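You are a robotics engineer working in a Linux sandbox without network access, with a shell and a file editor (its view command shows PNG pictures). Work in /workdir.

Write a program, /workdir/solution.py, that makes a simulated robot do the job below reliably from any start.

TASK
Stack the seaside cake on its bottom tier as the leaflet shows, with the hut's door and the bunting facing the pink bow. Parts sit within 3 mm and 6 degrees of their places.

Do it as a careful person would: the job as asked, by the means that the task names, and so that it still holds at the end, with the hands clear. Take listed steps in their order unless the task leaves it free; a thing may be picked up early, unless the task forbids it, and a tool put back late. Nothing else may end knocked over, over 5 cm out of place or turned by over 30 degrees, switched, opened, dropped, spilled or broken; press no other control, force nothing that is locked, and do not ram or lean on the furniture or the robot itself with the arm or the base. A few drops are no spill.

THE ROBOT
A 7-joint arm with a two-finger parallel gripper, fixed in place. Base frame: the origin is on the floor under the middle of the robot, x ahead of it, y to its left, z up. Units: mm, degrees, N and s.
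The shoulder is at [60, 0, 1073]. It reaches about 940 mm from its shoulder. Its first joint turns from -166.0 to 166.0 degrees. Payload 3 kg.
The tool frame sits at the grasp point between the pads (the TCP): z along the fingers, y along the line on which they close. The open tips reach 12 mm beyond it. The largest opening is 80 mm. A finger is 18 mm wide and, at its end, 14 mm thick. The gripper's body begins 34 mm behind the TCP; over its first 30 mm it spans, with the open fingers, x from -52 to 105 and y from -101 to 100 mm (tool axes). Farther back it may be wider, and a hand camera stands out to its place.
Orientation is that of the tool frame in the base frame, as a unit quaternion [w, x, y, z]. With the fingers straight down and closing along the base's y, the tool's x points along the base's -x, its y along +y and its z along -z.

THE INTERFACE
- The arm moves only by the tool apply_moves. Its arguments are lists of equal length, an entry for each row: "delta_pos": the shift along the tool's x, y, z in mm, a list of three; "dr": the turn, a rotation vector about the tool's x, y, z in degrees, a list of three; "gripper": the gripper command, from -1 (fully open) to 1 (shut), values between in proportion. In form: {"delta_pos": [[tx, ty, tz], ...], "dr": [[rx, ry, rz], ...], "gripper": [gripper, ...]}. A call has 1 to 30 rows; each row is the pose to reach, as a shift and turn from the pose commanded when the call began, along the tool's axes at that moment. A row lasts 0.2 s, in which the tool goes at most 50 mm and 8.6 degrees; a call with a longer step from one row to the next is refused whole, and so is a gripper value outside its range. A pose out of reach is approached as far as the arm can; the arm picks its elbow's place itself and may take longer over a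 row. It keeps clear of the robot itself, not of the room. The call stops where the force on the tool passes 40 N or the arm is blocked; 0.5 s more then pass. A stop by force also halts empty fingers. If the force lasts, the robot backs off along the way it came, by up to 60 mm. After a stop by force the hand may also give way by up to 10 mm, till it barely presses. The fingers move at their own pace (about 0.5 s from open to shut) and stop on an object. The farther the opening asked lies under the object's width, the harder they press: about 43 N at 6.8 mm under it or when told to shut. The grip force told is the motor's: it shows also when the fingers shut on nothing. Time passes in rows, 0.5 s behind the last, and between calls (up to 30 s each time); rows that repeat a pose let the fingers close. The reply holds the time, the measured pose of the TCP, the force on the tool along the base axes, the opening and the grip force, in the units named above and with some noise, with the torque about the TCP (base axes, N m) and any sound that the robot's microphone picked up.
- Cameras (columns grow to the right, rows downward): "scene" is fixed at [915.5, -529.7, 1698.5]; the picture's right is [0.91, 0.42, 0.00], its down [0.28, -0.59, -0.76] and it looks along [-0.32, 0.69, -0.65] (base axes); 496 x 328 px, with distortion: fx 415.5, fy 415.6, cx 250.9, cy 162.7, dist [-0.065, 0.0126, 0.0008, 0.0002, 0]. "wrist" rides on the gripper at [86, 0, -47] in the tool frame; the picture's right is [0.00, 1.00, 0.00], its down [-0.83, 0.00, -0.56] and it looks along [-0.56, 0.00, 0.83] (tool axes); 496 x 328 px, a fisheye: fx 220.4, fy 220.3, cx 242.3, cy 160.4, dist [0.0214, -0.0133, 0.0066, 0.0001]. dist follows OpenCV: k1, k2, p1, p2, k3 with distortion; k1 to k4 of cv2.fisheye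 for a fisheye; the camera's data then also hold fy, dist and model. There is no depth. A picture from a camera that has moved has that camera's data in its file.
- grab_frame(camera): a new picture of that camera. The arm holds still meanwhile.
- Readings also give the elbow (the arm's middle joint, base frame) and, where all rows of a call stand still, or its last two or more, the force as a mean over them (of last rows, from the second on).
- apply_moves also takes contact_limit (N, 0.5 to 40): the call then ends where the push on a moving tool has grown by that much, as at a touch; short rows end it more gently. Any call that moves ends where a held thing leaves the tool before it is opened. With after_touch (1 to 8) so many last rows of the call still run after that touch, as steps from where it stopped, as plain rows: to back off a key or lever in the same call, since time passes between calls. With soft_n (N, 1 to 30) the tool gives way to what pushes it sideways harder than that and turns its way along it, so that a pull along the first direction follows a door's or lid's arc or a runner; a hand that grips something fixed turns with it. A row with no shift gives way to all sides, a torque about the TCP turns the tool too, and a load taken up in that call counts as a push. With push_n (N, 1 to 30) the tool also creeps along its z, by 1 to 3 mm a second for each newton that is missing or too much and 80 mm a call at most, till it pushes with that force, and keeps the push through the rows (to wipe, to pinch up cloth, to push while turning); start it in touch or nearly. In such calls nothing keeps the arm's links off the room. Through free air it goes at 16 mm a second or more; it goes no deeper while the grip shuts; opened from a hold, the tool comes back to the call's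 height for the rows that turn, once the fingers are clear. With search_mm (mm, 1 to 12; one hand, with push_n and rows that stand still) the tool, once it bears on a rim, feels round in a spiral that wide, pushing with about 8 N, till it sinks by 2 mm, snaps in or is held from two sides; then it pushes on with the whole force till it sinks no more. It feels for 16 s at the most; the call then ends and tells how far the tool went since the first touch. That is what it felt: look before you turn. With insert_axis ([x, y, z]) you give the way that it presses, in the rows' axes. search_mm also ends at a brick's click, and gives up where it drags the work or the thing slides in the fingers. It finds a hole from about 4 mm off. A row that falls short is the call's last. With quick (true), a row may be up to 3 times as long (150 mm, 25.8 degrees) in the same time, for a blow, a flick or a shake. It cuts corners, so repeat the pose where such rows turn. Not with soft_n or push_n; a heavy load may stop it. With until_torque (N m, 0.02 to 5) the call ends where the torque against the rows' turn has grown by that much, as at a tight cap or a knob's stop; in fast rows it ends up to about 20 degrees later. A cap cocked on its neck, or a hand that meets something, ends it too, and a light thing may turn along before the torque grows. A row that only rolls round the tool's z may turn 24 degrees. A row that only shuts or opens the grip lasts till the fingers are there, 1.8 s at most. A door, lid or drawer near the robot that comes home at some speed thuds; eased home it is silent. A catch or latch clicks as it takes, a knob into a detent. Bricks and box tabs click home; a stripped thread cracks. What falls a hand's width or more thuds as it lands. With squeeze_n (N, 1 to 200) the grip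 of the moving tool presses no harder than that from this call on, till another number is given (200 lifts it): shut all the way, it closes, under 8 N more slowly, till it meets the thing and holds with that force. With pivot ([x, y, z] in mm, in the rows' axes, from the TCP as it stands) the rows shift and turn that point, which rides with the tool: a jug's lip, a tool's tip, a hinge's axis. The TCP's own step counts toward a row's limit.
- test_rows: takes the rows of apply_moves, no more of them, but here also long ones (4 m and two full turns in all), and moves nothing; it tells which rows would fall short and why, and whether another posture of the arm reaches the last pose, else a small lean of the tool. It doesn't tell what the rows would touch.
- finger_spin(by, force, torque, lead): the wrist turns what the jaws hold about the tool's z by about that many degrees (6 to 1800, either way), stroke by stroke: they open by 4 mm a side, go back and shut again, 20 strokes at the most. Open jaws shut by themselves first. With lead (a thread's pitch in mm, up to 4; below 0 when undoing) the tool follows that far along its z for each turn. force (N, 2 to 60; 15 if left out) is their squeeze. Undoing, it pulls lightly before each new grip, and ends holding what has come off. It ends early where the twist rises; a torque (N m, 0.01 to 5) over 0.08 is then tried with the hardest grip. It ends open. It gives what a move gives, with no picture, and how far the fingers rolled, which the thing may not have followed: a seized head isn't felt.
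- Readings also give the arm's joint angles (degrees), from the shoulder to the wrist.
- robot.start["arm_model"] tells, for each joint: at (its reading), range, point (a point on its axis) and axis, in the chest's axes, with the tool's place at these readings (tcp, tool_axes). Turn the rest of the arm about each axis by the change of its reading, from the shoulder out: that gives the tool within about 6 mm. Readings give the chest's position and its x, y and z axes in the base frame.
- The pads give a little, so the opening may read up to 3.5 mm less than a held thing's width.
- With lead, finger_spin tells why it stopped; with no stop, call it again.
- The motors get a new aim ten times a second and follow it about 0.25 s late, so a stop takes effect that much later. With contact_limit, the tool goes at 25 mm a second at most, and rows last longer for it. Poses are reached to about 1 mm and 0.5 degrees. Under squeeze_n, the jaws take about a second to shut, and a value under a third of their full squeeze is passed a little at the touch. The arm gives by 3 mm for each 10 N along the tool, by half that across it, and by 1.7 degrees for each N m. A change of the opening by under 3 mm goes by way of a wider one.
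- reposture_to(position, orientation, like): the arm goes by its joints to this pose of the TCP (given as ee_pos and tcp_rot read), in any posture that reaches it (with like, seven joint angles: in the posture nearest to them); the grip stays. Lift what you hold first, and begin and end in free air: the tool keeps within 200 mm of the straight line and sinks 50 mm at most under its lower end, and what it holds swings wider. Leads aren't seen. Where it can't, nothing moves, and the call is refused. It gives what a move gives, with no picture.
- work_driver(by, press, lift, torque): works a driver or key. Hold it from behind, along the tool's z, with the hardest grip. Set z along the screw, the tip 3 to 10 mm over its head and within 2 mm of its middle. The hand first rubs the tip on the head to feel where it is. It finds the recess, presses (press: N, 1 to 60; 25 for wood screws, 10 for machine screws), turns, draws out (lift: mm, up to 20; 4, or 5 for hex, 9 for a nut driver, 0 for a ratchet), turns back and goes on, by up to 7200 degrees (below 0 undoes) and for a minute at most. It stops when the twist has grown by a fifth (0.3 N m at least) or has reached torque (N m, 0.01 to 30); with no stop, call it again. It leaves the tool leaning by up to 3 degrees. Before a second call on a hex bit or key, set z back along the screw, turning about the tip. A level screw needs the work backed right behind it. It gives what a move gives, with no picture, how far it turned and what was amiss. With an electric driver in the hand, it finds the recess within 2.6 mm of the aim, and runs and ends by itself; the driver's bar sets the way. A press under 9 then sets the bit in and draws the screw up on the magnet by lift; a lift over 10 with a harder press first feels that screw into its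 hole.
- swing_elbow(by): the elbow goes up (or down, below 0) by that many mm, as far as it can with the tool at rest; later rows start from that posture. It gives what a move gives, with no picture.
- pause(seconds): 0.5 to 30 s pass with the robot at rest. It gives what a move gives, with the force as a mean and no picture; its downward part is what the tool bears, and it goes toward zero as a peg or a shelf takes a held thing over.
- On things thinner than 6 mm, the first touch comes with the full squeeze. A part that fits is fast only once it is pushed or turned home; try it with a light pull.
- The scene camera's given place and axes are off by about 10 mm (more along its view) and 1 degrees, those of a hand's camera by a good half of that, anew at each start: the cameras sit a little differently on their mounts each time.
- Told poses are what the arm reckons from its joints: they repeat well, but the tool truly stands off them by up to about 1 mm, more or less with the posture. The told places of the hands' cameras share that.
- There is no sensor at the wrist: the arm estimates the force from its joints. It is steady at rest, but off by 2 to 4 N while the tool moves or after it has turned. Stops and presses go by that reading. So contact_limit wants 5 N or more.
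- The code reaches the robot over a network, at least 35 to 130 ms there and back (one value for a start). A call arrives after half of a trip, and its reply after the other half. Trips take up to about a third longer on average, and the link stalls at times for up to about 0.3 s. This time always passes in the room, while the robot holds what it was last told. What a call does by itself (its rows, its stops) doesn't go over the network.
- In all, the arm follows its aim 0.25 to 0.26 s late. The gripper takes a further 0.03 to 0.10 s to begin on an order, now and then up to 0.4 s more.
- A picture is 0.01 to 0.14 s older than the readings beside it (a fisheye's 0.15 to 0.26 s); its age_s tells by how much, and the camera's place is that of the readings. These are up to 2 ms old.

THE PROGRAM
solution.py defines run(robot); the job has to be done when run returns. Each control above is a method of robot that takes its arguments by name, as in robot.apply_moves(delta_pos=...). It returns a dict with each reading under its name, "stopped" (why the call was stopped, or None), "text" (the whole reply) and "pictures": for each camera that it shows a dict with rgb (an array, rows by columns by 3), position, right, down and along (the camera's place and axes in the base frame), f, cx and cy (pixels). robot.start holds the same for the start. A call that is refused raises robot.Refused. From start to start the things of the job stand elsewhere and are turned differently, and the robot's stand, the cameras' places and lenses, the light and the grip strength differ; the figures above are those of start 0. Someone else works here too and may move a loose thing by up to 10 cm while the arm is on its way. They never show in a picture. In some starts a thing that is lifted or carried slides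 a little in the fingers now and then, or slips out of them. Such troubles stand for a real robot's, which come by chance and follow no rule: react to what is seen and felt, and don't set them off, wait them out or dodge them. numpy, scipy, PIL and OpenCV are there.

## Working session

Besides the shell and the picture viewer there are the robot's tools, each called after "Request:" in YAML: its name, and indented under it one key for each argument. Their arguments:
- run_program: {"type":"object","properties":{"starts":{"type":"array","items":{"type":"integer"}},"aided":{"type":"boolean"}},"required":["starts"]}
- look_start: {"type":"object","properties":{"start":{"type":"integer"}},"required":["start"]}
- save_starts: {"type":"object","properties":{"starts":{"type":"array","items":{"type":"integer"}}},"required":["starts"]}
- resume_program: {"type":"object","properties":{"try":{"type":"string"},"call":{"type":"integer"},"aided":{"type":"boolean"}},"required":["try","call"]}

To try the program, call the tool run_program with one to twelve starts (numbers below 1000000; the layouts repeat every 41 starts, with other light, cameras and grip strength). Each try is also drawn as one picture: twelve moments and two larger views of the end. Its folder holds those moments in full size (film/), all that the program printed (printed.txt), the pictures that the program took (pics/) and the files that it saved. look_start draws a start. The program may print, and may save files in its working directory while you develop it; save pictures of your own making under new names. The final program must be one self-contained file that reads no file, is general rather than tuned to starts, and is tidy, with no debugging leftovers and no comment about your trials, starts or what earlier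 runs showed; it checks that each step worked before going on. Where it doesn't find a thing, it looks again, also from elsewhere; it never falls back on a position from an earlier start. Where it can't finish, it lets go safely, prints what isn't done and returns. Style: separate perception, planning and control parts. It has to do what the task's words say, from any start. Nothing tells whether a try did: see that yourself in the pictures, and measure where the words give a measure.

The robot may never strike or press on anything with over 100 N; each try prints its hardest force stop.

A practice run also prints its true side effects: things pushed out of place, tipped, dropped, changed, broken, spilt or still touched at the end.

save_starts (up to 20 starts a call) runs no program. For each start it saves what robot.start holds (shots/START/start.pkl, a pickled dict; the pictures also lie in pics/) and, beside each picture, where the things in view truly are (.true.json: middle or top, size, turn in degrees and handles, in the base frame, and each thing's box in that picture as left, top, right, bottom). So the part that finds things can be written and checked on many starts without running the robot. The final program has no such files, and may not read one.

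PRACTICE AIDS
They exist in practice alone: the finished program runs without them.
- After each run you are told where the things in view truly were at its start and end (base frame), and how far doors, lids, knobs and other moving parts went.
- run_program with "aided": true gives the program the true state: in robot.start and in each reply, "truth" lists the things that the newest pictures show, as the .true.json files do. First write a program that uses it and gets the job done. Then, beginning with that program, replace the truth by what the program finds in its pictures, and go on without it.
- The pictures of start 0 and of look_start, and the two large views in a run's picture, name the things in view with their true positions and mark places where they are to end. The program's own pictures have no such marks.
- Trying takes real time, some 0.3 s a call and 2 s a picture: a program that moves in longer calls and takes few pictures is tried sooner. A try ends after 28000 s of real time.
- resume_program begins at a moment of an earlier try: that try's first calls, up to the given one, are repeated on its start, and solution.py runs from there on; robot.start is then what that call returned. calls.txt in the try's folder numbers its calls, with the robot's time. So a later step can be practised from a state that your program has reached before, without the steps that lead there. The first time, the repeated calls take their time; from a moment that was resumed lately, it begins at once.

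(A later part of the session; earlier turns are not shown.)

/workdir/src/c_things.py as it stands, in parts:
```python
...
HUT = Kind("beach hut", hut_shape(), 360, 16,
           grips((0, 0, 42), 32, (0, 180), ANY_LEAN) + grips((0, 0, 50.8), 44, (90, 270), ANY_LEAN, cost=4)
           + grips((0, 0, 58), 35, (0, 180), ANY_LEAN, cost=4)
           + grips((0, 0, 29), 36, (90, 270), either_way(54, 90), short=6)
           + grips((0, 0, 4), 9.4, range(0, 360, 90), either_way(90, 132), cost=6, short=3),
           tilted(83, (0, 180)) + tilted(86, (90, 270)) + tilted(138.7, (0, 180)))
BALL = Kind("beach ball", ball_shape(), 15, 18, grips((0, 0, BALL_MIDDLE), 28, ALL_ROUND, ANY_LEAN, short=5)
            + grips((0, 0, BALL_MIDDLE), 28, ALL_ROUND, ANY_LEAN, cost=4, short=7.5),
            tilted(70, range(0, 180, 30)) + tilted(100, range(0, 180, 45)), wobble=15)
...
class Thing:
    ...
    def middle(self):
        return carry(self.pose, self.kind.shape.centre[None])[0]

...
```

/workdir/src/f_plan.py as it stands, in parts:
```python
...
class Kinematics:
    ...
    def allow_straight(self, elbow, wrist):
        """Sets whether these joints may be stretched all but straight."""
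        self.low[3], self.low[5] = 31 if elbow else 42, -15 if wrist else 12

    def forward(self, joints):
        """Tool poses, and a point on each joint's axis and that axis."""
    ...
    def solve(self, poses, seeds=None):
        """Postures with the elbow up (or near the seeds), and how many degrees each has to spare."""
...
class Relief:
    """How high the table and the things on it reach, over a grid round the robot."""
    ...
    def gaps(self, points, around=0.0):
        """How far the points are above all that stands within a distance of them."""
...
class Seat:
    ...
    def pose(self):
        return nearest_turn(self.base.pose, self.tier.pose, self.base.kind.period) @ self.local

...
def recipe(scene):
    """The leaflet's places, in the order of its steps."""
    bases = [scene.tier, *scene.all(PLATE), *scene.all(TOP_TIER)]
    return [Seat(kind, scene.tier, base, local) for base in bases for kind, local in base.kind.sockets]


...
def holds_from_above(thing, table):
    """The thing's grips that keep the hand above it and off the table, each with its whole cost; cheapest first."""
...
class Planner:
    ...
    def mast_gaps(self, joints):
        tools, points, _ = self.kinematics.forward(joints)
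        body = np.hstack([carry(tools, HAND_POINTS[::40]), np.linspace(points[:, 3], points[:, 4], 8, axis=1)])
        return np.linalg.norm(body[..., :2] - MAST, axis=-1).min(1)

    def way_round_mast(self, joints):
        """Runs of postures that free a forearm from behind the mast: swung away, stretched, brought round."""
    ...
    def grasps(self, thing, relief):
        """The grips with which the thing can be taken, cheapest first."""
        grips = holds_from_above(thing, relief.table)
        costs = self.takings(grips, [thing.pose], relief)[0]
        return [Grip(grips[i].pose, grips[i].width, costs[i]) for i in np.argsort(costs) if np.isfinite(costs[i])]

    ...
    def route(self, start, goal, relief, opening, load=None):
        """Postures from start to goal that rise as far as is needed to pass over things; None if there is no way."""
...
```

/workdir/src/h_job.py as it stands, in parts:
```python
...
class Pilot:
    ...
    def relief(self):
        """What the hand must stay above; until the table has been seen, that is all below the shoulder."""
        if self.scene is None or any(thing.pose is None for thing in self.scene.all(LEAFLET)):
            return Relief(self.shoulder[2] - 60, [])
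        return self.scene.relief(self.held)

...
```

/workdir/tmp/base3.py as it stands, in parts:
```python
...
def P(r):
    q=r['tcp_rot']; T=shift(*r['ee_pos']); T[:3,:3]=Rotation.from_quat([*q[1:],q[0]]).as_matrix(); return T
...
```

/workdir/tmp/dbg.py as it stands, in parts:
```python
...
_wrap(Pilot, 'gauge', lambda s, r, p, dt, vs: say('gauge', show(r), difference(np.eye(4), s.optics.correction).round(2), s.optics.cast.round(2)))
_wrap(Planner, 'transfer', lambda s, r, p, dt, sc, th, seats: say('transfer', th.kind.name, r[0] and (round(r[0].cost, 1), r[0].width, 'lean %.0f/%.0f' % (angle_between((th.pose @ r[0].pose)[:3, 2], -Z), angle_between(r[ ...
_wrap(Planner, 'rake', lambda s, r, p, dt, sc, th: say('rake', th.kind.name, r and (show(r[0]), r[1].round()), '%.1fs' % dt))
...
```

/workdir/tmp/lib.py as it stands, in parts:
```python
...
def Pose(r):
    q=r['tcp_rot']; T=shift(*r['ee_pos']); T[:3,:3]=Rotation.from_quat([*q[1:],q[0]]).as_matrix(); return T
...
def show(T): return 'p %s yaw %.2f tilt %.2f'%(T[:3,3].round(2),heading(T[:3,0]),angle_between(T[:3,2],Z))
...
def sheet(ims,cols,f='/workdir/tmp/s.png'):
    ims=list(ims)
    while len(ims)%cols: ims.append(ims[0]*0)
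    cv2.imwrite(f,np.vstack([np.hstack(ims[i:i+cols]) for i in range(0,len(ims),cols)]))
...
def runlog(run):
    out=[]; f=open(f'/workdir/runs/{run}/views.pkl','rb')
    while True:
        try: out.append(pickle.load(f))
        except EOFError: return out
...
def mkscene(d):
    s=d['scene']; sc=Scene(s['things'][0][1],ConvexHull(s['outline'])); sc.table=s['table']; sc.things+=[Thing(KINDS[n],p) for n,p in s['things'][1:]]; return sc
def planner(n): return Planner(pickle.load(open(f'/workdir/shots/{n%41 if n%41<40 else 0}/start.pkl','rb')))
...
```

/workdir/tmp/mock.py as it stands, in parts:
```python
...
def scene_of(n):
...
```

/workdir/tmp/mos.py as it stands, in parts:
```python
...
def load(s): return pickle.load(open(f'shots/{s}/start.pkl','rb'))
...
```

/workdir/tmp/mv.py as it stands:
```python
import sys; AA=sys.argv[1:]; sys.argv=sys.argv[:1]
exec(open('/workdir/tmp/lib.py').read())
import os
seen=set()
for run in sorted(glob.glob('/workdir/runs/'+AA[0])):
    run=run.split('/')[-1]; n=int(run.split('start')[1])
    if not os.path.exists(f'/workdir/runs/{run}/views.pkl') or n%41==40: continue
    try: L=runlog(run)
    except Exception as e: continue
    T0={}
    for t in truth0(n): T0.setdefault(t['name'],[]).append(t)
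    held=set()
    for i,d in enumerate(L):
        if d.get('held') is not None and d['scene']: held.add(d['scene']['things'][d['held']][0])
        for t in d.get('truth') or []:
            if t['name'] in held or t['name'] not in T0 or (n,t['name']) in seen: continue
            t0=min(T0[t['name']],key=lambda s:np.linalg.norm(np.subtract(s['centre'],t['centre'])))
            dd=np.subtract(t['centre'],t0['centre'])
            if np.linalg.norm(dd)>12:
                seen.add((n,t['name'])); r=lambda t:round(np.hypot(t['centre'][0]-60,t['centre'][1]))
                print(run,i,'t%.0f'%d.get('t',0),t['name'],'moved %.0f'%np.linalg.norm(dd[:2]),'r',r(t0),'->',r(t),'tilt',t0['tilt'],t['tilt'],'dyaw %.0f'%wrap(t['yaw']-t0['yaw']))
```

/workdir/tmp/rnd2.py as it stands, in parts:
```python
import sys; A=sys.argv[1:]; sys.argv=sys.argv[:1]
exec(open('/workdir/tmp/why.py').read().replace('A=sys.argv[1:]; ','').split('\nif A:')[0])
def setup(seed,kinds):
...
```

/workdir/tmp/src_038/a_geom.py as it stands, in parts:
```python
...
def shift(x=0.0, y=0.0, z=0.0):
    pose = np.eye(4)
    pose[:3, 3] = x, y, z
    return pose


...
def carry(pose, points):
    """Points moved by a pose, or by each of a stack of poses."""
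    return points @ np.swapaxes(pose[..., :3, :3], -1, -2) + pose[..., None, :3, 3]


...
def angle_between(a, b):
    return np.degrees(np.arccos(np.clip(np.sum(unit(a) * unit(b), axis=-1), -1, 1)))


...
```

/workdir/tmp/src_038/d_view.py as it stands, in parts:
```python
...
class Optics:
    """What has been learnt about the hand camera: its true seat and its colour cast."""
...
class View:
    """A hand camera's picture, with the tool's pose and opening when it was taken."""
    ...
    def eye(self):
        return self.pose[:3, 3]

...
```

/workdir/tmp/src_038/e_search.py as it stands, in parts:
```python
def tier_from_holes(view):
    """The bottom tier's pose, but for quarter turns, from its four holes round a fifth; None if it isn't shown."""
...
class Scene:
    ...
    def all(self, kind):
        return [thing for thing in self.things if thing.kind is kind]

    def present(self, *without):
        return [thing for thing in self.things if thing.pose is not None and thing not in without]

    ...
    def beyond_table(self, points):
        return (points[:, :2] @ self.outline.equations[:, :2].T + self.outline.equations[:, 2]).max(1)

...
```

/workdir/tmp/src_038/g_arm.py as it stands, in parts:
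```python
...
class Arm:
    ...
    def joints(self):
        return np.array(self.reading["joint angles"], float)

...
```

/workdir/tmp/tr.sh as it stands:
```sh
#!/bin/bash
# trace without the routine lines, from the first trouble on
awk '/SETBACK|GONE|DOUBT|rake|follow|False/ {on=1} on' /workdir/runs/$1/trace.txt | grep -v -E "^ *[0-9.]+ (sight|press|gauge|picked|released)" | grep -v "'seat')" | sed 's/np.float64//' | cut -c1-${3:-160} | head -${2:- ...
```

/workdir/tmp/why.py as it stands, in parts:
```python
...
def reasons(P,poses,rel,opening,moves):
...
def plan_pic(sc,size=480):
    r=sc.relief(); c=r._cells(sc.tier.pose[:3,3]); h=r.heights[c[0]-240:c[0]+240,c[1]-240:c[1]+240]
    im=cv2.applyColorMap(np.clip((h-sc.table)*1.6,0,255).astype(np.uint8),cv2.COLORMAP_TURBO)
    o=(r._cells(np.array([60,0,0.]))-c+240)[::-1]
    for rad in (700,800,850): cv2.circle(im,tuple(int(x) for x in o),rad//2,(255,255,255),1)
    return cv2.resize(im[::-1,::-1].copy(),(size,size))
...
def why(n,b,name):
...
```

Request:
run_program:
  starts: [347,348,349,350,351,352,353,354,355,356,357,358]
  aided: true

```text
start 347: the program ran to its end; ended at 628 s after 416 calls; force stops 0; side effects: none; picture: runs/041_start347/film.png
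truly, at the start (base frame, mm): bottom tier middle [410.0, 244.0, 780.0], turned -119.0 degrees; cake pillar middle [238.0, 417.0, 801.0], turned -45.0 degrees; cake pillar middle [283.0, 372.0, 801.0], turned -45.0 degrees; cake pillar middle [283.0, 462.0, 801.0], turned -45.0 degrees; cake pillar middle [328.0, 417.0, 801.0], turned -45.0 degrees; separator plate middle [385.0, 547.0, 763.0], turned -39.0 degrees; top tier middle [834.0, 236.0, 796.0], turned -116.0 degrees; beach hut middle [617.0, 353.0, 775.0], turned 28.0 degrees; beach ball middle [580.0, 6.0, 762.0], turned -73.0 degrees; bunting arch middle [658.0, 114.0, 799.0], turned -45.0 degrees
truly, at the end (base frame, mm): bottom tier middle [409.0, 243.0, 780.0], turned -119.0 degrees; cake pillar middle [395.0, 295.0, 839.0], turned -75.0 degrees; cake pillar middle [357.0, 229.0, 839.0], turned -37.0 degrees; cake pillar middle [424.0, 191.0, 839.0], turned -76.0 degrees; separator plate middle [410.0, 244.0, 911.0], turned -119.0 degrees; top tier middle [410.0, 244.0, 957.0], turned 61.0 degrees; beach ball middle [376.0, 183.0, 824.0], turned -180.0 degrees; bunting arch middle [409.0, 244.0, 998.0], turned -119.0 degrees
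Setback: the top tier isn't where it was.
The cake is stacked.

start 348: the program ran to its end; ended at 613 s after 413 calls; force stops 0; side effects: none; picture: runs/041_start348/film.png
truly, at the start (base frame, mm): bottom tier middle [236.0, 600.0, 780.0], turned -46.0 degrees; cake pillar middle [-27.0, 513.0, 801.0], turned 0.0 degrees; cake pillar middle [37.0, 513.0, 801.0], turned 0.0 degrees; cake pillar middle [-27.0, 577.0, 801.0], turned 0.0 degrees; cake pillar middle [37.0, 577.0, 801.0], turned 0.0 degrees; separator plate middle [-127.0, 721.0, 763.0], turned -27.0 degrees; top tier middle [493.0, 739.0, 796.0], turned -21.0 degrees; beach hut middle [618.0, 601.0, 775.0], turned -79.0 degrees; beach ball middle [441.0, 526.0, 768.0], turned -1.0 degrees; bunting arch middle [485.0, 596.0, 799.0], turned 0.0 degrees
truly, at the end (base frame, mm): bottom tier middle [236.0, 599.0, 780.0], turned -46.0 degrees; cake pillar middle [290.0, 598.0, 839.0], turned -47.0 degrees; cake pillar middle [237.0, 653.0, 839.0], turned -48.0 degrees; cake pillar middle [235.0, 545.0, 839.0], turned -47.0 degrees; cake pillar middle [182.0, 600.0, 839.0], turned -48.0 degrees; separator plate middle [235.0, 599.0, 911.0], turned -46.0 degrees; top tier middle [235.0, 599.0, 957.0], turned -46.0 degrees; beach hut middle [236.0, 599.0, 839.0], turned -46.0 degrees; beach ball middle [284.0, 549.0, 824.0], turned 74.0 degrees; bunting arch middle [237.0, 601.0, 997.0], turned -46.0 degrees
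Setback: the beach ball isn't where it was.
The cake is stacked.

start 349: the program ran to its end; ended at 663 s after 440 calls; force stops 0; side effects: none; picture: runs/041_start349/film.png
truly, at the start (base frame, mm): bottom tier middle [470.0, 373.0, 780.0], turned 158.0 degrees; cake pillar middle [202.0, 453.0, 801.0], turned -45.0 degrees; cake pillar middle [247.0, 407.0, 801.0], turned -45.0 degrees; cake pillar middle [247.0, 498.0, 801.0], turned -45.0 degrees; cake pillar middle [293.0, 453.0, 801.0], turned -45.0 degrees; separator plate middle [343.0, 598.0, 763.0], turned 140.0 degrees; top tier middle [774.0, 114.0, 796.0], turned 135.0 degrees; beach hut middle [650.0, 241.0, 775.0], turned 179.0 degrees; beach ball middle [731.0, -19.0, 750.0], turned 31.0 degrees; bunting arch middle [623.0, 149.0, 799.0], turned -45.0 degrees
truly, at the end (base frame, mm): bottom tier middle [471.0, 372.0, 780.0], turned 158.0 degrees; cake pillar middle [450.0, 422.0, 839.0], turned 169.0 degrees; cake pillar middle [422.0, 351.0, 839.0], turned 171.0 degrees; cake pillar middle [492.0, 323.0, 839.0], turned 172.0 degrees; separator plate middle [471.0, 373.0, 911.0], turned -112.0 degrees; top tier middle [471.0, 373.0, 957.0], turned -22.0 degrees; beach ball middle [408.0, 399.0, 824.0], turned 173.0 degrees; bunting arch middle [472.0, 373.0, 998.0], turned 158.0 degrees
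Setback: the beach hut isn't where it was.
The cake is stacked.

start 350: the program ran to its end; ended at 610 s after 398 calls; force stops 0; side effects: none; picture: runs/041_start350/film.png
truly, at the start (base frame, mm): bottom tier middle [543.0, 309.0, 780.0], turned 154.0 degrees; cake pillar middle [238.0, 417.0, 801.0], turned -45.0 degrees; cake pillar middle [283.0, 372.0, 801.0], turned -45.0 degrees; cake pillar middle [283.0, 462.0, 801.0], turned -45.0 degrees; cake pillar middle [328.0, 417.0, 801.0], turned -45.0 degrees; separator plate middle [385.0, 543.0, 763.0], turned -39.0 degrees; top tier middle [791.0, 149.0, 796.0], turned 173.0 degrees; beach hut middle [621.0, -48.0, 775.0], turned 160.0 degrees; beach ball middle [782.0, 2.0, 762.0], turned -125.0 degrees; bunting arch middle [658.0, 114.0, 799.0], turned -45.0 degrees
truly, at the end (base frame, mm): bottom tier middle [543.0, 309.0, 780.0], turned 154.0 degrees; cake pillar middle [525.0, 360.0, 839.0], turned -25.0 degrees; cake pillar middle [492.0, 292.0, 839.0], turned -23.0 degrees; cake pillar middle [560.0, 259.0, 839.0], turned -29.0 degrees; separator plate middle [543.0, 309.0, 911.0], turned -116.0 degrees; top tier middle [543.0, 309.0, 957.0], turned -26.0 degrees; beach hut middle [543.0, 309.0, 839.0], turned 154.0 degrees; beach ball middle [481.0, 340.0, 824.0], turned 109.0 degrees; bunting arch middle [544.0, 311.0, 998.0], turned 154.0 degrees
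The cake is stacked.

start 351: the program ran to its end; ended at 347 s after 174 calls; force stops 0; side effects: none; picture: runs/041_start351/film.png
truly, at the start (base frame, mm): bottom tier middle [220.0, 600.0, 780.0], turned 90.0 degrees; cake pillar middle [-27.0, 513.0, 801.0], turned 0.0 degrees; cake pillar middle [37.0, 513.0, 801.0], turned 0.0 degrees; cake pillar middle [-27.0, 577.0, 801.0], turned 0.0 degrees; cake pillar middle [37.0, 577.0, 801.0], turned 0.0 degrees; separator plate middle [-70.0, 701.0, 763.0], turned -69.0 degrees; top tier middle [448.0, 799.0, 796.0], turned 110.0 degrees; beach hut middle [405.0, 451.0, 775.0], turned 17.0 degrees; beach ball middle [256.0, 757.0, 762.0], turned -64.0 degrees; bunting arch middle [485.0, 596.0, 799.0], turned 0.0 degrees
truly, at the end (base frame, mm): bottom tier middle [220.0, 601.0, 780.0], turned 90.0 degrees; cake pillar middle [-27.0, 513.0, 801.0], turned 0.0 degrees; cake pillar middle [37.0, 513.0, 801.0], turned 0.0 degrees; cake pillar middle [-27.0, 577.0, 801.0], turned 0.0 degrees; cake pillar middle [37.0, 577.0, 801.0], turned 0.0 degrees; separator plate middle [-70.0, 701.0, 763.0], turned -69.0 degrees; top tier middle [448.0, 799.0, 796.0], turned 110.0 degrees; beach hut middle [220.0, 601.0, 839.0], turned 90.0 degrees; beach ball middle [291.0, 843.0, 750.0], turned 108.0 degrees; bunting arch middle [485.0, 596.0, 799.0], turned 0.0 degrees
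Setback: the beach ball isn't where it was.
Setback: there is no way to take hold of the beach ball.
Setback: there is no way to take hold of the beach ball.
Setback: there is no way to take hold of the beach ball.
Setback: there is no way to take hold of the beach ball.
Setback: there is no way to take hold of the beach ball.
Not done: beach ball, cake pillar, cake pillar, cake pillar, cake pillar, separator plate, top tier, bunting arch.

start 352: the program ran to its end; ended at 562 s after 394 calls; force stops 0; side effects: none; picture: runs/041_start352/film.png
truly, at the start (base frame, mm): bottom tier middle [506.0, 368.0, 780.0], turned -129.0 degrees; cake pillar middle [237.0, 417.0, 801.0], turned -45.0 degrees; cake pillar middle [283.0, 372.0, 801.0], turned -45.0 degrees; cake pillar middle [283.0, 463.0, 801.0], turned -45.0 degrees; cake pillar middle [328.0, 417.0, 801.0], turned -45.0 degrees; separator plate middle [334.0, 594.0, 763.0], turned 56.0 degrees; top tier middle [732.0, 259.0, 796.0], turned 4.0 degrees; beach hut middle [346.0, 224.0, 775.0], turned -63.0 degrees; beach ball middle [788.0, 79.0, 762.0], turned -177.0 degrees; bunting arch middle [658.0, 114.0, 799.0], turned -45.0 degrees
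truly, at the end (base frame, mm): bottom tier middle [506.0, 367.0, 780.0], turned -129.0 degrees; cake pillar middle [500.0, 421.0, 839.0], turned 52.0 degrees; cake pillar middle [452.0, 361.0, 839.0], turned 59.0 degrees; cake pillar middle [511.0, 314.0, 839.0], turned 51.0 degrees; separator plate middle [506.0, 367.0, 911.0], turned -39.0 degrees; top tier middle [506.0, 367.0, 957.0], turned -129.0 degrees; beach hut middle [506.0, 367.0, 839.0], turned -129.0 degrees; beach ball middle [463.0, 314.0, 824.0], turned 4.0 degrees; bunting arch middle [507.0, 365.0, 997.0], turned -129.0 degrees
The cake is stacked.

start 353: the program ran to its end; ended at 639 s after 429 calls; force stops 0; side effects: none; picture: runs/041_start353/film.png
truly, at the start (base frame, mm): bottom tier middle [225.0, 666.0, 780.0], turned 0.0 degrees; cake pillar middle [-27.0, 563.0, 801.0], turned 0.0 degrees; cake pillar middle [37.0, 563.0, 801.0], turned 0.0 degrees; cake pillar middle [-27.0, 627.0, 801.0], turned 0.0 degrees; cake pillar middle [37.0, 627.0, 801.0], turned 0.0 degrees; separator plate middle [-4.0, 785.0, 763.0], turned 92.0 degrees; top tier middle [411.0, 752.0, 796.0], turned 166.0 degrees; beach hut middle [439.0, 477.0, 760.0], turned 106.0 degrees; beach ball middle [291.0, 515.0, 762.0], turned -50.0 degrees; bunting arch middle [485.0, 646.0, 799.0], turned 0.0 degrees
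truly, at the end (base frame, mm): bottom tier middle [227.0, 665.0, 780.0], turned 0.0 degrees; cake pillar middle [189.0, 704.0, 839.0], turned 90.0 degrees; cake pillar middle [189.0, 627.0, 839.0], turned 88.0 degrees; cake pillar middle [265.0, 628.0, 839.0], turned 0.0 degrees; separator plate middle [228.0, 666.0, 911.0], turned 90.0 degrees; top tier middle [228.0, 666.0, 957.0], turned 180.0 degrees; beach hut middle [227.0, 666.0, 839.0], turned 0.0 degrees; beach ball middle [296.0, 666.0, 824.0], turned 120.0 degrees; bunting arch middle [227.0, 667.0, 998.0], turned 0.0 degrees
Setback: the beach ball isn't where it was.
The cake is stacked.

start 354: the program ran to its end; ended at 635 s after 427 calls; force stops 0; side effects: none; picture: runs/041_start354/film.png
truly, at the start (base frame, mm): bottom tier middle [596.0, 367.0, 780.0], turned -90.0 degrees; cake pillar middle [463.0, 627.0, 801.0], turned -90.0 degrees; cake pillar middle [463.0, 563.0, 801.0], turned -90.0 degrees; cake pillar middle [527.0, 627.0, 801.0], turned -90.0 degrees; cake pillar middle [527.0, 563.0, 801.0], turned -90.0 degrees; separator plate middle [677.0, 572.0, 763.0], turned 90.0 degrees; top tier middle [751.0, 116.0, 796.0], turned 43.0 degrees; beach hut middle [647.0, -5.0, 775.0], turned 22.0 degrees; beach ball middle [418.0, 273.0, 762.0], turned 68.0 degrees; bunting arch middle [546.0, 115.0, 799.0], turned -90.0 degrees
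truly, at the end (base frame, mm): bottom tier middle [595.0, 367.0, 780.0], turned -90.0 degrees; cake pillar middle [557.0, 405.0, 839.0], turned 180.0 degrees; cake pillar middle [634.0, 405.0, 839.0], turned -178.0 degrees; cake pillar middle [557.0, 329.0, 839.0], turned -179.0 degrees; cake pillar middle [633.0, 329.0, 839.0], turned -177.0 degrees; separator plate middle [595.0, 367.0, 911.0], turned 0.0 degrees; top tier middle [595.0, 367.0, 957.0], turned 90.0 degrees; beach hut middle [596.0, 367.0, 839.0], turned -90.0 degrees; beach ball middle [596.0, 298.0, 824.0], turned -45.0 degrees; bunting arch middle [595.0, 367.0, 998.0], turned -90.0 degrees
Setback: the top tier isn't where it was.
The cake is stacked.

start 355: the program ran to its end; ended at 535 s after 386 calls; force stops 0; side effects: none; picture: runs/041_start355/film.png
truly, at the start (base frame, mm): bottom tier middle [207.0, 587.0, 780.0], turned 94.0 degrees; cake pillar middle [-27.0, 413.0, 801.0], turned 0.0 degrees; cake pillar middle [37.0, 413.0, 801.0], turned 0.0 degrees; cake pillar middle [-27.0, 477.0, 801.0], turned 0.0 degrees; cake pillar middle [37.0, 477.0, 801.0], turned 0.0 degrees; separator plate middle [-40.0, 611.0, 763.0], turned 116.0 degrees; top tier middle [529.0, 648.0, 796.0], turned -176.0 degrees; beach hut middle [239.0, 388.0, 775.0], turned 5.0 degrees; beach ball middle [433.0, 576.0, 762.0], turned -168.0 degrees; bunting arch middle [485.0, 496.0, 799.0], turned 0.0 degrees
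truly, at the end (base frame, mm): bottom tier middle [207.0, 586.0, 780.0], turned 94.0 degrees; cake pillar middle [165.0, 621.0, 839.0], turned 90.0 degrees; cake pillar middle [171.0, 545.0, 839.0], turned 93.0 degrees; cake pillar middle [247.0, 551.0, 839.0], turned 100.0 degrees; separator plate middle [206.0, 587.0, 911.0], turned -176.0 degrees; top tier middle [207.0, 587.0, 957.0], turned 94.0 degrees; beach hut middle [207.0, 587.0, 839.0], turned 94.0 degrees; beach ball middle [201.0, 656.0, 824.0], turned -176.0 degrees; bunting arch middle [206.0, 586.0, 997.0], turned 94.0 degrees
The cake is stacked.

start 356: the program ran to its end; ended at 747 s after 417 calls; force stops 0; side effects: none; picture: runs/041_start356/film.png
truly, at the start (base frame, mm): bottom tier middle [220.0, 685.0, 780.0], turned 174.0 degrees; cake pillar middle [-27.0, 513.0, 801.0], turned 0.0 degrees; cake pillar middle [37.0, 513.0, 801.0], turned 0.0 degrees; cake pillar middle [-27.0, 577.0, 801.0], turned 0.0 degrees; cake pillar middle [37.0, 577.0, 801.0], turned 0.0 degrees; separator plate middle [-4.0, 754.0, 763.0], turned 2.0 degrees; top tier middle [514.0, 754.0, 796.0], turned 158.0 degrees; beach hut middle [628.0, 658.0, 775.0], turned 26.0 degrees; beach ball middle [531.0, 452.0, 762.0], turned 0.0 degrees; bunting arch middle [485.0, 596.0, 799.0], turned 0.0 degrees
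truly, at the end (base frame, mm): bottom tier middle [220.0, 685.0, 780.0], turned 174.0 degrees; cake pillar middle [262.0, 719.0, 839.0], turned 161.0 degrees; cake pillar middle [178.0, 651.0, 839.0], turned -113.0 degrees; cake pillar middle [254.0, 644.0, 839.0], turned 170.0 degrees; separator plate middle [220.0, 685.0, 911.0], turned -96.0 degrees; top tier middle [513.0, 838.0, 796.0], turned 161.0 degrees; beach hut middle [220.0, 685.0, 839.0], turned 174.0 degrees; beach ball middle [152.0, 692.0, 824.0], turned 85.0 degrees; bunting arch middle [485.0, 596.0, 799.0], turned 0.0 degrees
Setback: the top tier isn't where it was.
Setback: there is no way to take hold of the top tier.
Setback: there is no way to take hold of the top tier.
Setback: there is no way to take hold of the top tier.
Setback: there is no way to take hold of the top tier.
Setback: there is no way to take hold of the top tier.
Not done: top tier, bunting arch.

start 357: the program ran to its end; ended at 560 s after 393 calls; force stops 0; side effects: none; picture: runs/041_start357/film.png
truly, at the start (base frame, mm): bottom tier middle [216.0, 510.0, 780.0], turned 61.0 degrees; cake pillar middle [-27.0, 463.0, 801.0], turned 0.0 degrees; cake pillar middle [37.0, 463.0, 801.0], turned 0.0 degrees; cake pillar middle [-27.0, 527.0, 801.0], turned 0.0 degrees; cake pillar middle [37.0, 527.0, 801.0], turned 0.0 degrees; separator plate middle [-39.0, 676.0, 763.0], turned 179.0 degrees; top tier middle [382.0, 750.0, 796.0], turned 130.0 degrees; beach hut middle [423.0, 403.0, 775.0], turned 102.0 degrees; beach ball middle [518.0, 399.0, 762.0], turned -138.0 degrees; bunting arch middle [485.0, 546.0, 799.0], turned 0.0 degrees
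truly, at the end (base frame, mm): bottom tier middle [216.0, 509.0, 780.0], turned 61.0 degrees; cake pillar middle [267.0, 524.0, 839.0], turned 63.0 degrees; cake pillar middle [231.0, 458.0, 839.0], turned 62.0 degrees; cake pillar middle [164.0, 494.0, 839.0], turned 68.0 degrees; separator plate middle [216.0, 510.0, 911.0], turned -119.0 degrees; top tier middle [216.0, 511.0, 957.0], turned -119.0 degrees; beach hut middle [216.0, 509.0, 839.0], turned 61.0 degrees; beach ball middle [249.0, 570.0, 824.0], turned 151.0 degrees; bunting arch middle [215.0, 511.0, 998.0], turned 61.0 degrees
Setback: the arm didn't arrive: stopped in row 1: the arm was blocked (arm near the robot's body); the commanded pose is now the measured one.
Setback: the arm didn't arrive: stopped in row 1: the arm was blocked (arm near the robot's body); the commanded pose is now the measured one.
Setback: the arm didn't arrive: stopped in row 1: the arm was blocked (arm near the robot's body); the commanded pose is now the measured one.
The cake is stacked.

start 358: the program ran to its end; ended at 780 s after 495 calls; force stops 0; side effects: none; picture: runs/041_start358/film.png
truly, at the start (base frame, mm): bottom tier middle [191.0, 539.0, 780.0], turned -28.0 degrees; cake pillar middle [-77.0, 463.0, 801.0], turned 0.0 degrees; cake pillar middle [-13.0, 463.0, 801.0], turned 0.0 degrees; cake pillar middle [-77.0, 527.0, 801.0], turned 0.0 degrees; cake pillar middle [-13.0, 527.0, 801.0], turned 0.0 degrees; separator plate middle [-190.0, 642.0, 763.0], turned -86.0 degrees; top tier middle [331.0, 782.0, 796.0], turned -51.0 degrees; beach hut middle [571.0, 554.0, 757.0], turned -47.0 degrees; beach ball middle [590.0, 474.0, 750.0], turned 89.0 degrees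; bunting arch middle [435.0, 546.0, 799.0], turned 0.0 degrees
truly, at the end (base frame, mm): bottom tier middle [192.0, 539.0, 780.0], turned -27.0 degrees; cake pillar middle [243.0, 556.0, 839.0], turned -26.0 degrees; cake pillar middle [209.0, 488.0, 839.0], turned -4.0 degrees; cake pillar middle [141.0, 522.0, 839.0], turned -20.0 degrees; separator plate middle [192.0, 539.0, 911.0], turned -117.0 degrees; top tier middle [192.0, 539.0, 957.0], turned 153.0 degrees; beach ball middle [254.0, 508.0, 824.0], turned 152.0 degrees; bunting arch middle [193.0, 541.0, 998.0], turned -27.0 degrees
Setback: the top tier slipped out of the fingers.
The cake is stacked.
```

```bash
cd /workdir; tmp/tr.sh 041_start357 14 200; echo; tmp/tr.sh 041_start351 12; echo; tmp/tr.sh 041_start356 8; OMP_NUM_THREADS=1 python3 tmp/mv.py '041*' | cut -c1-130; cat > tmp/v25.py <<'EOF'
import sys; AA=sys.argv[1:]; sys.argv=sys.argv[:1]
exec(open('/workdir/tmp/why.py').read().replace('A=sys.argv[1:]; ','').split('\nif A:')[0])
ims=[]
for r in ('041_start351','041_start356'):
    L=runlog(r); sc=mkscene(L[-1]); ims.append(plan_pic(sc,480)); print([(t.kind.name[-6:],t.middle.round().tolist()) for t in sc.present()])
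sheet(ims,2)
EOF
OMP_NUM_THREADS=1 python3 tmp/v25.py
```

```text
   1.0    follow stopped in row 1: the arm was blocked (arm near the robot's body); the {} [-155.3, 449.8, 1029.2] w 80.0
   1.0 SETBACK the arm didn't arrive: stopped in row 1: the arm was blocked (arm near the robot's body); the commanded pose is now the measured one v -1
   2.0    follow stopped in row 1: the arm was blocked (arm near the robot's body); the {} [-155.3, 449.8, 1029.3] w 80.0
   2.0 SETBACK the arm didn't arrive: stopped in row 1: the arm was blocked (arm near the robot's body); the commanded pose is now the measured one v -1
   3.1    follow stopped in row 1: the arm was blocked (arm near the robot's body); the {} [-155.3, 449.8, 1029.3] w 80.0
   3.1 SETBACK the arm didn't arrive: stopped in row 1: the arm was blocked (arm near the robot's body); the commanded pose is now the measured one v -1
  17.5 locate top tier [0, 1, 2] True p[384.9 750.5 740.4] y-49.4 t0.0 0.86 ERR [2.9 0.5 0.4] y1 t0 13.6s
  17.5 locate foam block [0, 1, 2] True p[486.9 510.5 740.4] y-0.2 t0.0 0.80  5.7s
  17.5 locate pillar block [0, 1, 2] True p[  6.9 497.  740.4] y-0.1 t0.0 0.80  4.7s
  17.5 locate cake pillar [0, 1, 2] True p[ 38.5 464.7 744.6] y-0.2 t0.2 0.85 ERR [1.6 1.8 1.3] y-0 t0 4.0s
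  17.5 locate cake pillar [0, 1, 2] True p[ 39.1 528.6 744.8] y-0.3 t0.1 0.82 ERR [2.1 1.6 1.6] y-0 t0 4.4s
  17.5 locate cake pillar [0, 1, 2] True p[-25.5 465.  744.8] y-0.2 t0.1 0.83 ERR [1.6 1.9 1.6] y-0 t0 4.4s
  17.5 locate cake pillar [0, 1, 2] True p[-24.8 528.7 744.8] y-0.2 t0.1 0.82 ERR [2.1 1.6 1.5] y-0 t0 5.3s
  17.5 locate separator plate [0, 1, 2] True p[-36.1 678.5 740.4] y-113.4 t0.0 0.83 ERR [2.9 2.5 0.9] y0 t0 10.6s

 120.8 GONE beach ball [15, 16] ERR [-35.3 -85.   12.9] y-6 t70
 120.8 locate beach ball [15, 16] True p[311.5 846.3 742.7] y-110.3 t70.5 0.86 ERR [-0.6  1.6  0.2] y7 t70 1.0s
 120.8 SETBACK the beach ball isn't where it was v 16
 143.7 locate beach ball [19, 20] True p[311.8 846.2 743.2] y-109.5 t71.0 0.82 ERR [-0.3  1.3  0.5] y-7 t70 1.0s
 143.7 transfer beach ball None 0.3s
 143.7 rake beach ball None 29.3s
 143.7 SETBACK there is no way to take hold of the beach ball v 20
 188.1 locate beach ball [23, 24] True p[311.6 845.9 743.1] y-110.1 t70.4 0.81 ERR [-0.4  1.   0.6] y7 t70 1.1s
 188.1 transfer beach ball None 0.3s
 188.1 rake beach ball None 32.3s
 188.1 SETBACK there is no way to take hold of the beach ball v 24
 231.4 locate beach ball [27, 28] True p[311.8 845.4 743.5] y-109.9 t71.1 0.82 ERR [-0.3  0.7  0.8] y7 t70 1.2s

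  93.0 GONE top tier [11] ERR [  0.7 -84.    1. ] y-3 t0
  93.0 locate top tier [11] True p[513.7 837.6 741. ] y-18.7 t0.0 0.86 ERR [ 0.7 -0.4  1. ] y0 t0 2.3s
  93.0 SETBACK the top tier isn't where it was v 11
 117.1 locate beach hut [14, 15] True p[628.4 657.8 740.9] y26.2 t0.0 0.87 ERR [ 0.4 -0.2  1.2] y0 t0 2.3s
 170.4 locate beach ball [20, 21] True p[531.3 452.9 741. ] y90.1 t0.0 0.88 ERR [0.3 0.9 1.4] y0 t0 2.1s
 221.5 locate cake pillar [26, 27] True p[ 37.2 513.2 744.5] y1.5 t0.1 0.82 ERR [0.2 0.4 1.2] y2 t0 0.4s
 273.4 locate cake pillar [32, 33] True p[-27.  513.3 744.3] y-1.6 t0.2 0.81 ERR [0.1 0.5 1. ] y-2 t0 0.4s
 326.6 locate cake pillar [38, 39] True p[ 36.9 577.1 744.4] y1.3 t0.3 0.83 ERR [-0.   0.3  1.1] y1 t0 0.5s
041_start347 55 t483 top tier moved 74 r 809 -> 859 tilt 0 0 dyaw 1
041_start349 8 t62 beach hut moved 93 r 637 -> 641 tilt 0 83 dyaw 30
041_start351 15 t116 beach ball moved 93 r 782 -> 874 tilt 0 70 dyaw 172
041_start353 17 t135 beach ball moved 57 r 564 -> 560 tilt 0 70 dyaw 41
041_start354 8 t67 top tier moved 76 r 701 -> 629 tilt 0 0 dyaw 2
041_start356 9 t79 top tier moved 84 r 880 -> 953 tilt 0 0 dyaw 3
041_start358 58 t572 top tier moved 103 r 828 -> 737 tilt 0 90 dyaw 12
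[('m tier', [220.0, 601.0, 780.0]), ('p tier', [447.0, 800.0, 796.0]), (' block', [484.0, 561.0, 753.0]), (' block', [5.0, 545.0, 756.0]), ('pillar', [37.0, 513.0, 802.0]), ('pillar', [-27.0, 513.0, 802.0]), ('pillar', [37.0, 577.0, 802.0]), ('pillar', [-27.0, 577.0, 802.0]), (' plate', [-70.0, 701.0, 764.0]), ('eaflet', [42.0, 926.0, 873.0]), ('g arch', [485.0, 597.0, 799.0]), ('ch hut', [220.0, 601.0, 840.0]), ('h ball', [291.0, 844.0, 751.0])]
[('m tier', [220.0, 686.0, 781.0]), ('p tier', [513.0, 838.0, 797.0]), (' block', [484.0, 560.0, 753.0]), (' block', [5.0, 546.0, 756.0]), ('pillar', [262.0, 720.0, 841.0]), ('pillar', [186.0, 727.0, 841.0]), ('pillar', [178.0, 651.0, 841.0]), ('pillar', [254.0, 644.0, 841.0]), (' plate', [221.0, 686.0, 913.0]), ('eaflet', [-27.0, 952.0, 874.0]), ('g arch', [485.0, 597.0, 800.0]), ('ch hut', [221.0, 686.0, 840.0]), ('h ball', [152.0, 692.0, 825.0])]
```

View /workdir/runs/041_start351/film.png

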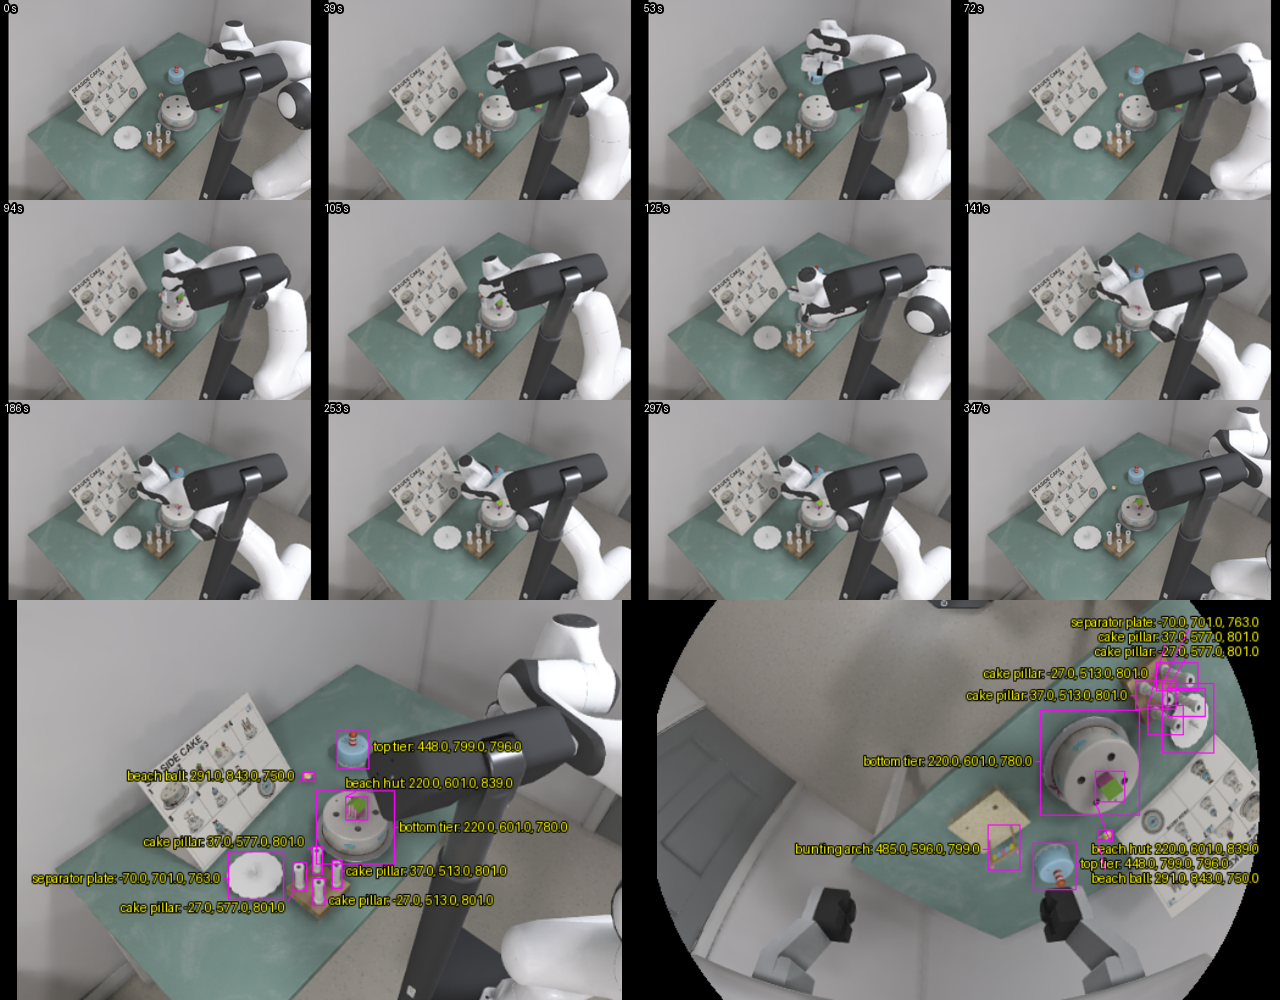

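View /workdir/tmp/s.png

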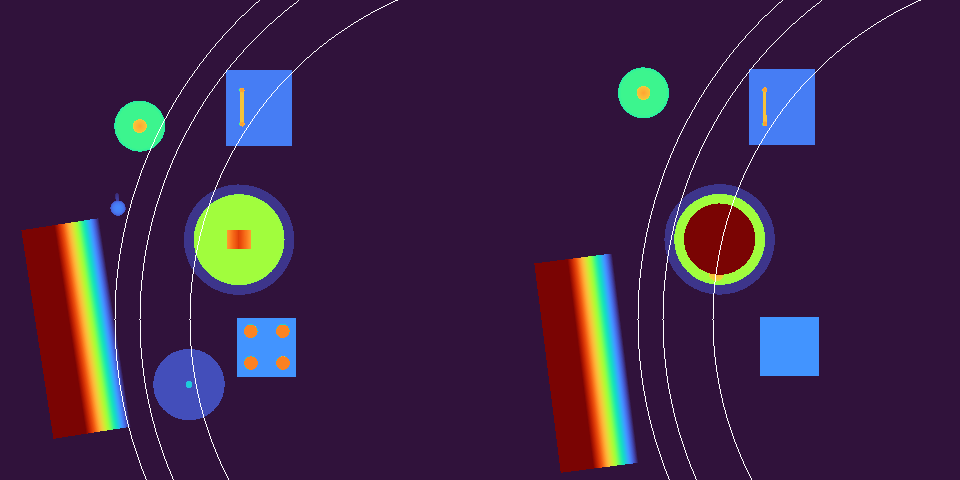

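```bash
cd /workdir; head -14 runs/041_start357/calls.txt | cut -c1-150; cat > tmp/v26.py <<'EOF'
import sys; AA=sys.argv[1:]; sys.argv=sys.argv[:1]
exec(open('/workdir/tmp/why.py').read().replace('A=sys.argv[1:]; ','').split('\nif A:')[0])
L=runlog('041_start351'); sc=mkscene(L[-1]); P=planner(351); th=sc.all(BALL)[0]; rel=sc.relief(th); V=True
print(np.linalg.norm(th.middle-P.kinematics.shoulder))
for el in (0,1):
    P.kinematics.allow_straight(el,el); gs=holds_from_above(th,sc.table); tools=np.array([th.pose@g.pose for g in gs])
    j,sp=P.kinematics.solve(tools); ok=np.flatnonzero(sp>0); print(len(gs),len(ok))
    rs=reasons(P,tools[ok],rel,48,[(np.eye(4),shift(z=-70)),(shift(z=45),np.eye(4))])
    for i,r in list(zip(ok,rs))[:14]: print(r,'lean %.0f'%angle_between(tools[i][:3,2],-Z),'roll %.2f'%tools[i][2,1],'xz %.2f'%tools[i][2,0],j[i].round())
st=pickle.load(open('/workdir/shots/29/start.pkl','rb')); print(st['ee_pos'],st['joint angles'],st['elbow'])
EOF
OMP_NUM_THREADS=1 python3 tmp/v26.py
```

```text
1 1.0 s apply_moves
2 2.0 s apply_moves
3 3.1 s apply_moves
4 6.9 s apply_moves
5 7.7 s reposture_to
6 8.4 s apply_moves
7 8.5 s grab_frame
8 10.4 s apply_moves
9 11.5 s reposture_to
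10 12.2 s apply_moves
11 12.3 s grab_frame
12 14.9 s apply_moves
13 16.7 s reposture_to
14 17.5 s apply_moves
931.8069424142684
280 0
280 3
forearm+finger+hand[-21, -99, -35]-36@0 lean 48 roll -0.00 xz 0.74 [ 78.  85.   0.  36. -60.  36. -93.]
forearm+hand[-21, -99, -35]-35@0 lean 48 roll -0.00 xz 0.74 [ 78.  83.   0.  39. -61.  36. -92.]
forearm+hand[-14, -99, -35]-30@0 lean 42 roll -0.00 xz 0.67 [  78.   85.    0.   34.  -48.   38. -103.]
[92.3, 389.9, 1009.9] [74.4, -23.1, 11.0, 152.0, 5.5, 51.0, 81.0] [31.2, -44.0, 1395.1]
```

Request:
save_starts:
  starts: [357]

```text
shots/357: start.pkl, pics/000_scene.true.json, pics/000_wrist.true.json
```

```bash
cd /workdir; cat > tmp/mc.py <<'EOF'
# Monte Carlo of "someone moves a part": which end out of reach for the planner
import sys; AA=sys.argv[1:]; sys.argv=sys.argv[:1]
exec(open('/workdir/tmp/rnd2.py').read().split("if __name__")[0])
def moved(seed,name):
    rng=np.random.default_rng(seed); n=seed%40; kind=KINDS[name]; sc=scene_of(n); seats=recipe(sc)
    th=sc.all(kind)[0]; rel=sc.relief(th); m=th.middle.copy(); k=[i for i,s in enumerate(seats) if s.kind is kind][0]
    for _ in range(200):
        a=rng.uniform(0,6.3); xy=m[:2]+rng.uniform(50,100)*np.array([np.cos(a),np.sin(a)])
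        lay(sc,th,kind.lying[int(rng.integers(4))] if kind in (HUT,BALL) else Z,xy,rng.uniform(0,360))
        P=carry(th.pose,np.vstack([kind.shape.skin,kind.shape.corners])); P[:,2]=sc.table
        if rel.gaps(P,4).min()>-1 and sc.beyond_table(P).max()<0: break
    used=[]
    for s in seats[:k]:
        t=[t for t in sc.all(s.kind) if t not in used][0]; used.append(t); t.pose=s.pose; s.filled=t
    return n,sc,th,[seats[k]]
if __name__=='__main__':
  for name in AA[1].split(','):
    C=Counter(); bad=[]
    for seed in eval(AA[0]):
        n,sc,th,seats=moved(seed,name); P=planner(n); r=np.linalg.norm((th.middle-P.kinematics.shoulder)[:2])
        if r<800: C['near']+=1; continue
        P.kinematics.allow_straight(True,True)
        if P.grasps(th,sc.relief(th)): C['grasp']+=1
        else: C['none']+=1; bad.append((seed,round(r)))
    print(name,dict(C),sorted(bad,key=lambda b:b[1]),flush=True)
EOF
(OMP_NUM_THREADS=1 python3 tmp/mc.py 'range(400)' 'beach hut,top tier' > tmp/mc1.txt &) ; OMP_NUM_THREADS=1 python3 tmp/mc.py 'range(400)' 'beach ball,separator plate'; sleep 5; cat tmp/mc1.txt; python3 -c "
import pickle; st=pickle.load(open('/workdir/shots/357/start.pkl','rb')); print(st['ee_pos'],st['tcp_rot'],st['joint angles'],st['elbow'])"
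```

```text
beach ball {'near': 341, 'grasp': 44, 'none': 15} [(218, 822), (98, 824), (383, 829), (370, 843), (134, 846), (335, 863), (84, 866), (23, 867), (214, 870), (4, 873), (244, 888), (330, 892), (364, 901), (375, 901), (295, 902)]
separator plate {'near': 356, 'none': 11, 'grasp': 33} [(106, 877), (172, 892), (186, 892), (12, 894), (386, 894), (306, 902), (346, 902), (266, 905), (26, 912), (66, 913), (146, 914)]
beach hut {'near': 329, 'none': 43, 'grasp': 28} [(272, 808), (76, 812), (68, 819), (150, 824), (220, 827), (60, 839), (333, 843), (72, 845), (373, 845), (4, 849), (324, 849), (156, 852), (196, 855), (253, 855), (71, 857), (36, 859), (108, 859), (93, 861), (380, 864), (20, 865), (213, 866), (140, 870), (244, 873), (173, 876), (352, 876), (116, 881), (364, 883), (111, 889), (152, 889), (367, 889), (180, 893), (31, 898), (311, 903), (308, 910), (151, 914), (32, 916), (112, 935), (148, 940), (191, 942), (348, 943), (391, 951), (188, 953), (388, 957)]
[-155.3, 449.6, 1029.1] [0.0, -0.001, 1.0, 0.0] [88.2, -6.2, 27.0, 131.6, 3.5, 54.0, 112.9] [24.0, 40.1, 1395.1]
```

View /workdir/shots/357/pics/000_scene.png

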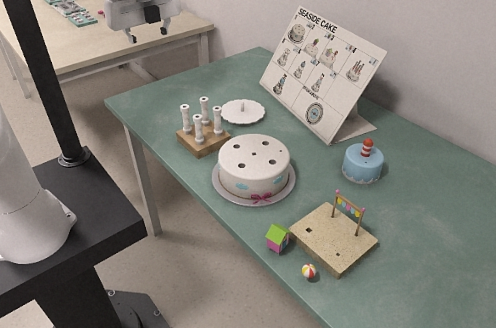

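```bash
cd /workdir; sleep 60; cat tmp/mc1.txt | tail -1; cat > tmp/v27.py <<'EOF'
import sys; AA=sys.argv[1:]; sys.argv=sys.argv[:1]
exec(open('/workdir/tmp/lib.py').read())
import os
st=pickle.load(open('/workdir/shots/357/start.pkl','rb')); P=Planner(st); K=P.kinematics; j0=np.array(st['joint angles'])
v=View(st['pictures']['wrist'],Pose(st),80,Optics()); T=tier_from_holes(v); print(T is not None and show(T))
print('unhook',len(P.way_round_mast(j0)),P.mast_gaps(j0[None]))
L=runlog('041_start357'); tgt=L[0]['tool']; print(show(tgt))
(s,),_=K.solve(Pose(st)[None],j0[None]); (g,),_=K.solve(tgt[None]); way=P.route(s,g,Relief(1013,[]),80)
print(way.round()[:8]); print(P.mast_gaps(way).round()); print(K.forward(way)[0][:8,:3,3].round())
out=[]
for f in glob.glob('/workdir/shots/*/start.pkl'):
    s=pickle.load(open(f,'rb')); PP=Planner(s); j=np.array(s['joint angles']); out.append((round(PP.mast_gaps(j[None])[0]),int(f.split('/')[-2]),len(PP.way_round_mast(j)),round(j[2])))
print(len(out),sorted(out)[:30])
EOF
OMP_NUM_THREADS=1 python3 tmp/v27.py; grep -l "near the robot's body" runs/*/trace.txt
```

```text
top tier {'near': 171, 'none': 65, 'grasp': 164} [(91, 888), (105, 892), (143, 902), (185, 904), (380, 905), (71, 906), (54, 907), (268, 907), (329, 907), (93, 908), (183, 908), (113, 909), (225, 909), (378, 909), (9, 910), (241, 911), (20, 913), (83, 913), (117, 913), (28, 917), (94, 917), (345, 918), (263, 919), (157, 920), (131, 921), (53, 922), (145, 922), (253, 922), (273, 922), (31, 923), (138, 923), (218, 923), (291, 923), (98, 924), (156, 924), (3, 926), (196, 926), (36, 927), (103, 929), (173, 929), (100, 930), (233, 930), (111, 931), (140, 932), (317, 932), (51, 933), (300, 933), (316, 935), (293, 940), (11, 943), (116, 947), (311, 947), (383, 949), (201, 953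), (197, 954), (323, 954), (41, 957), (303, 957), (348, 958), (188, 959), (171, 960), (249, 963), (191, 969), (388, 972), (391, 981)]
p [216.96 504.16 739.68] yaw -28.92 tilt 0.23
unhook 0 [92.46107707]
p [ -18.1  412.7 1132.8] yaw -79.34 tilt 172.19
[[ 88.  -6.  27. 132.   4.  54. 113.]
 [ 88.  -7.  27. 131.   4.  56. 112.]
 [ 88.  -8.  27. 130.   4.  58. 112.]
 [ 88.  -9.  26. 130.   4.  59. 108.]
 [ 89.  -9.  25. 130.   4.  59. 104.]
 [ 89. -10.  24. 130.   4.  60.  99.]
 [ 90. -10.  23. 129.   4.  61.  95.]
 [ 90. -10.  22. 129.   4.  62.  91.]]
[ 93.  91.  89.  91.  93.  95.  97.  99. 101. 103. 106. 108. 111. 113. 116. 118. 121. 124. 127. 130. 133. 136. 139. 142. 146. 149. 153. 156. 160.]
[[-155.  450. 1029.]
 [-155.  450. 1042.]
 [-155.  450. 1054.]
 [-150.  449. 1057.]
 [-144.  449. 1060.]
 [-139.  448. 1063.]
 [-133.  448. 1066.]
 [-128.  447. 1069.]]
122 [(10, 230, 4, 60), (14, 167, 4, 55), (83, 273, 0, 66), (91, 232, 0, 22), (92, 357, 0, 27), (99, 225, 0, 14), (100, 234, 0, 44), (100, 284, 0, 27), (101, 259, 0, -5), (101, 269, 0, 64), (104, 30, 0, 61), (107, 233, 0, 48), (110, 25, 0, 29), (115, 249, 0, 36), (118, 217, 0, 29), (120, 13, 0, -15), (120, 23, 0, 35), (121, 27, 0, 2), (122, 218, 0, 45), (123, 35, 0, -14), (128, 266, 0, 29), (146, 207, 0, 42), (152, 212, 0, -1), (153, 238, 0, 23), (161, 228, 0, 24), (164, 20, 0, -11), (176, 32, 0, -1), (181, 240, 0, 20), (182, 236, 0, -1), (189, 280, 0, 13)]
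runs/041_start357/trace.txt
```

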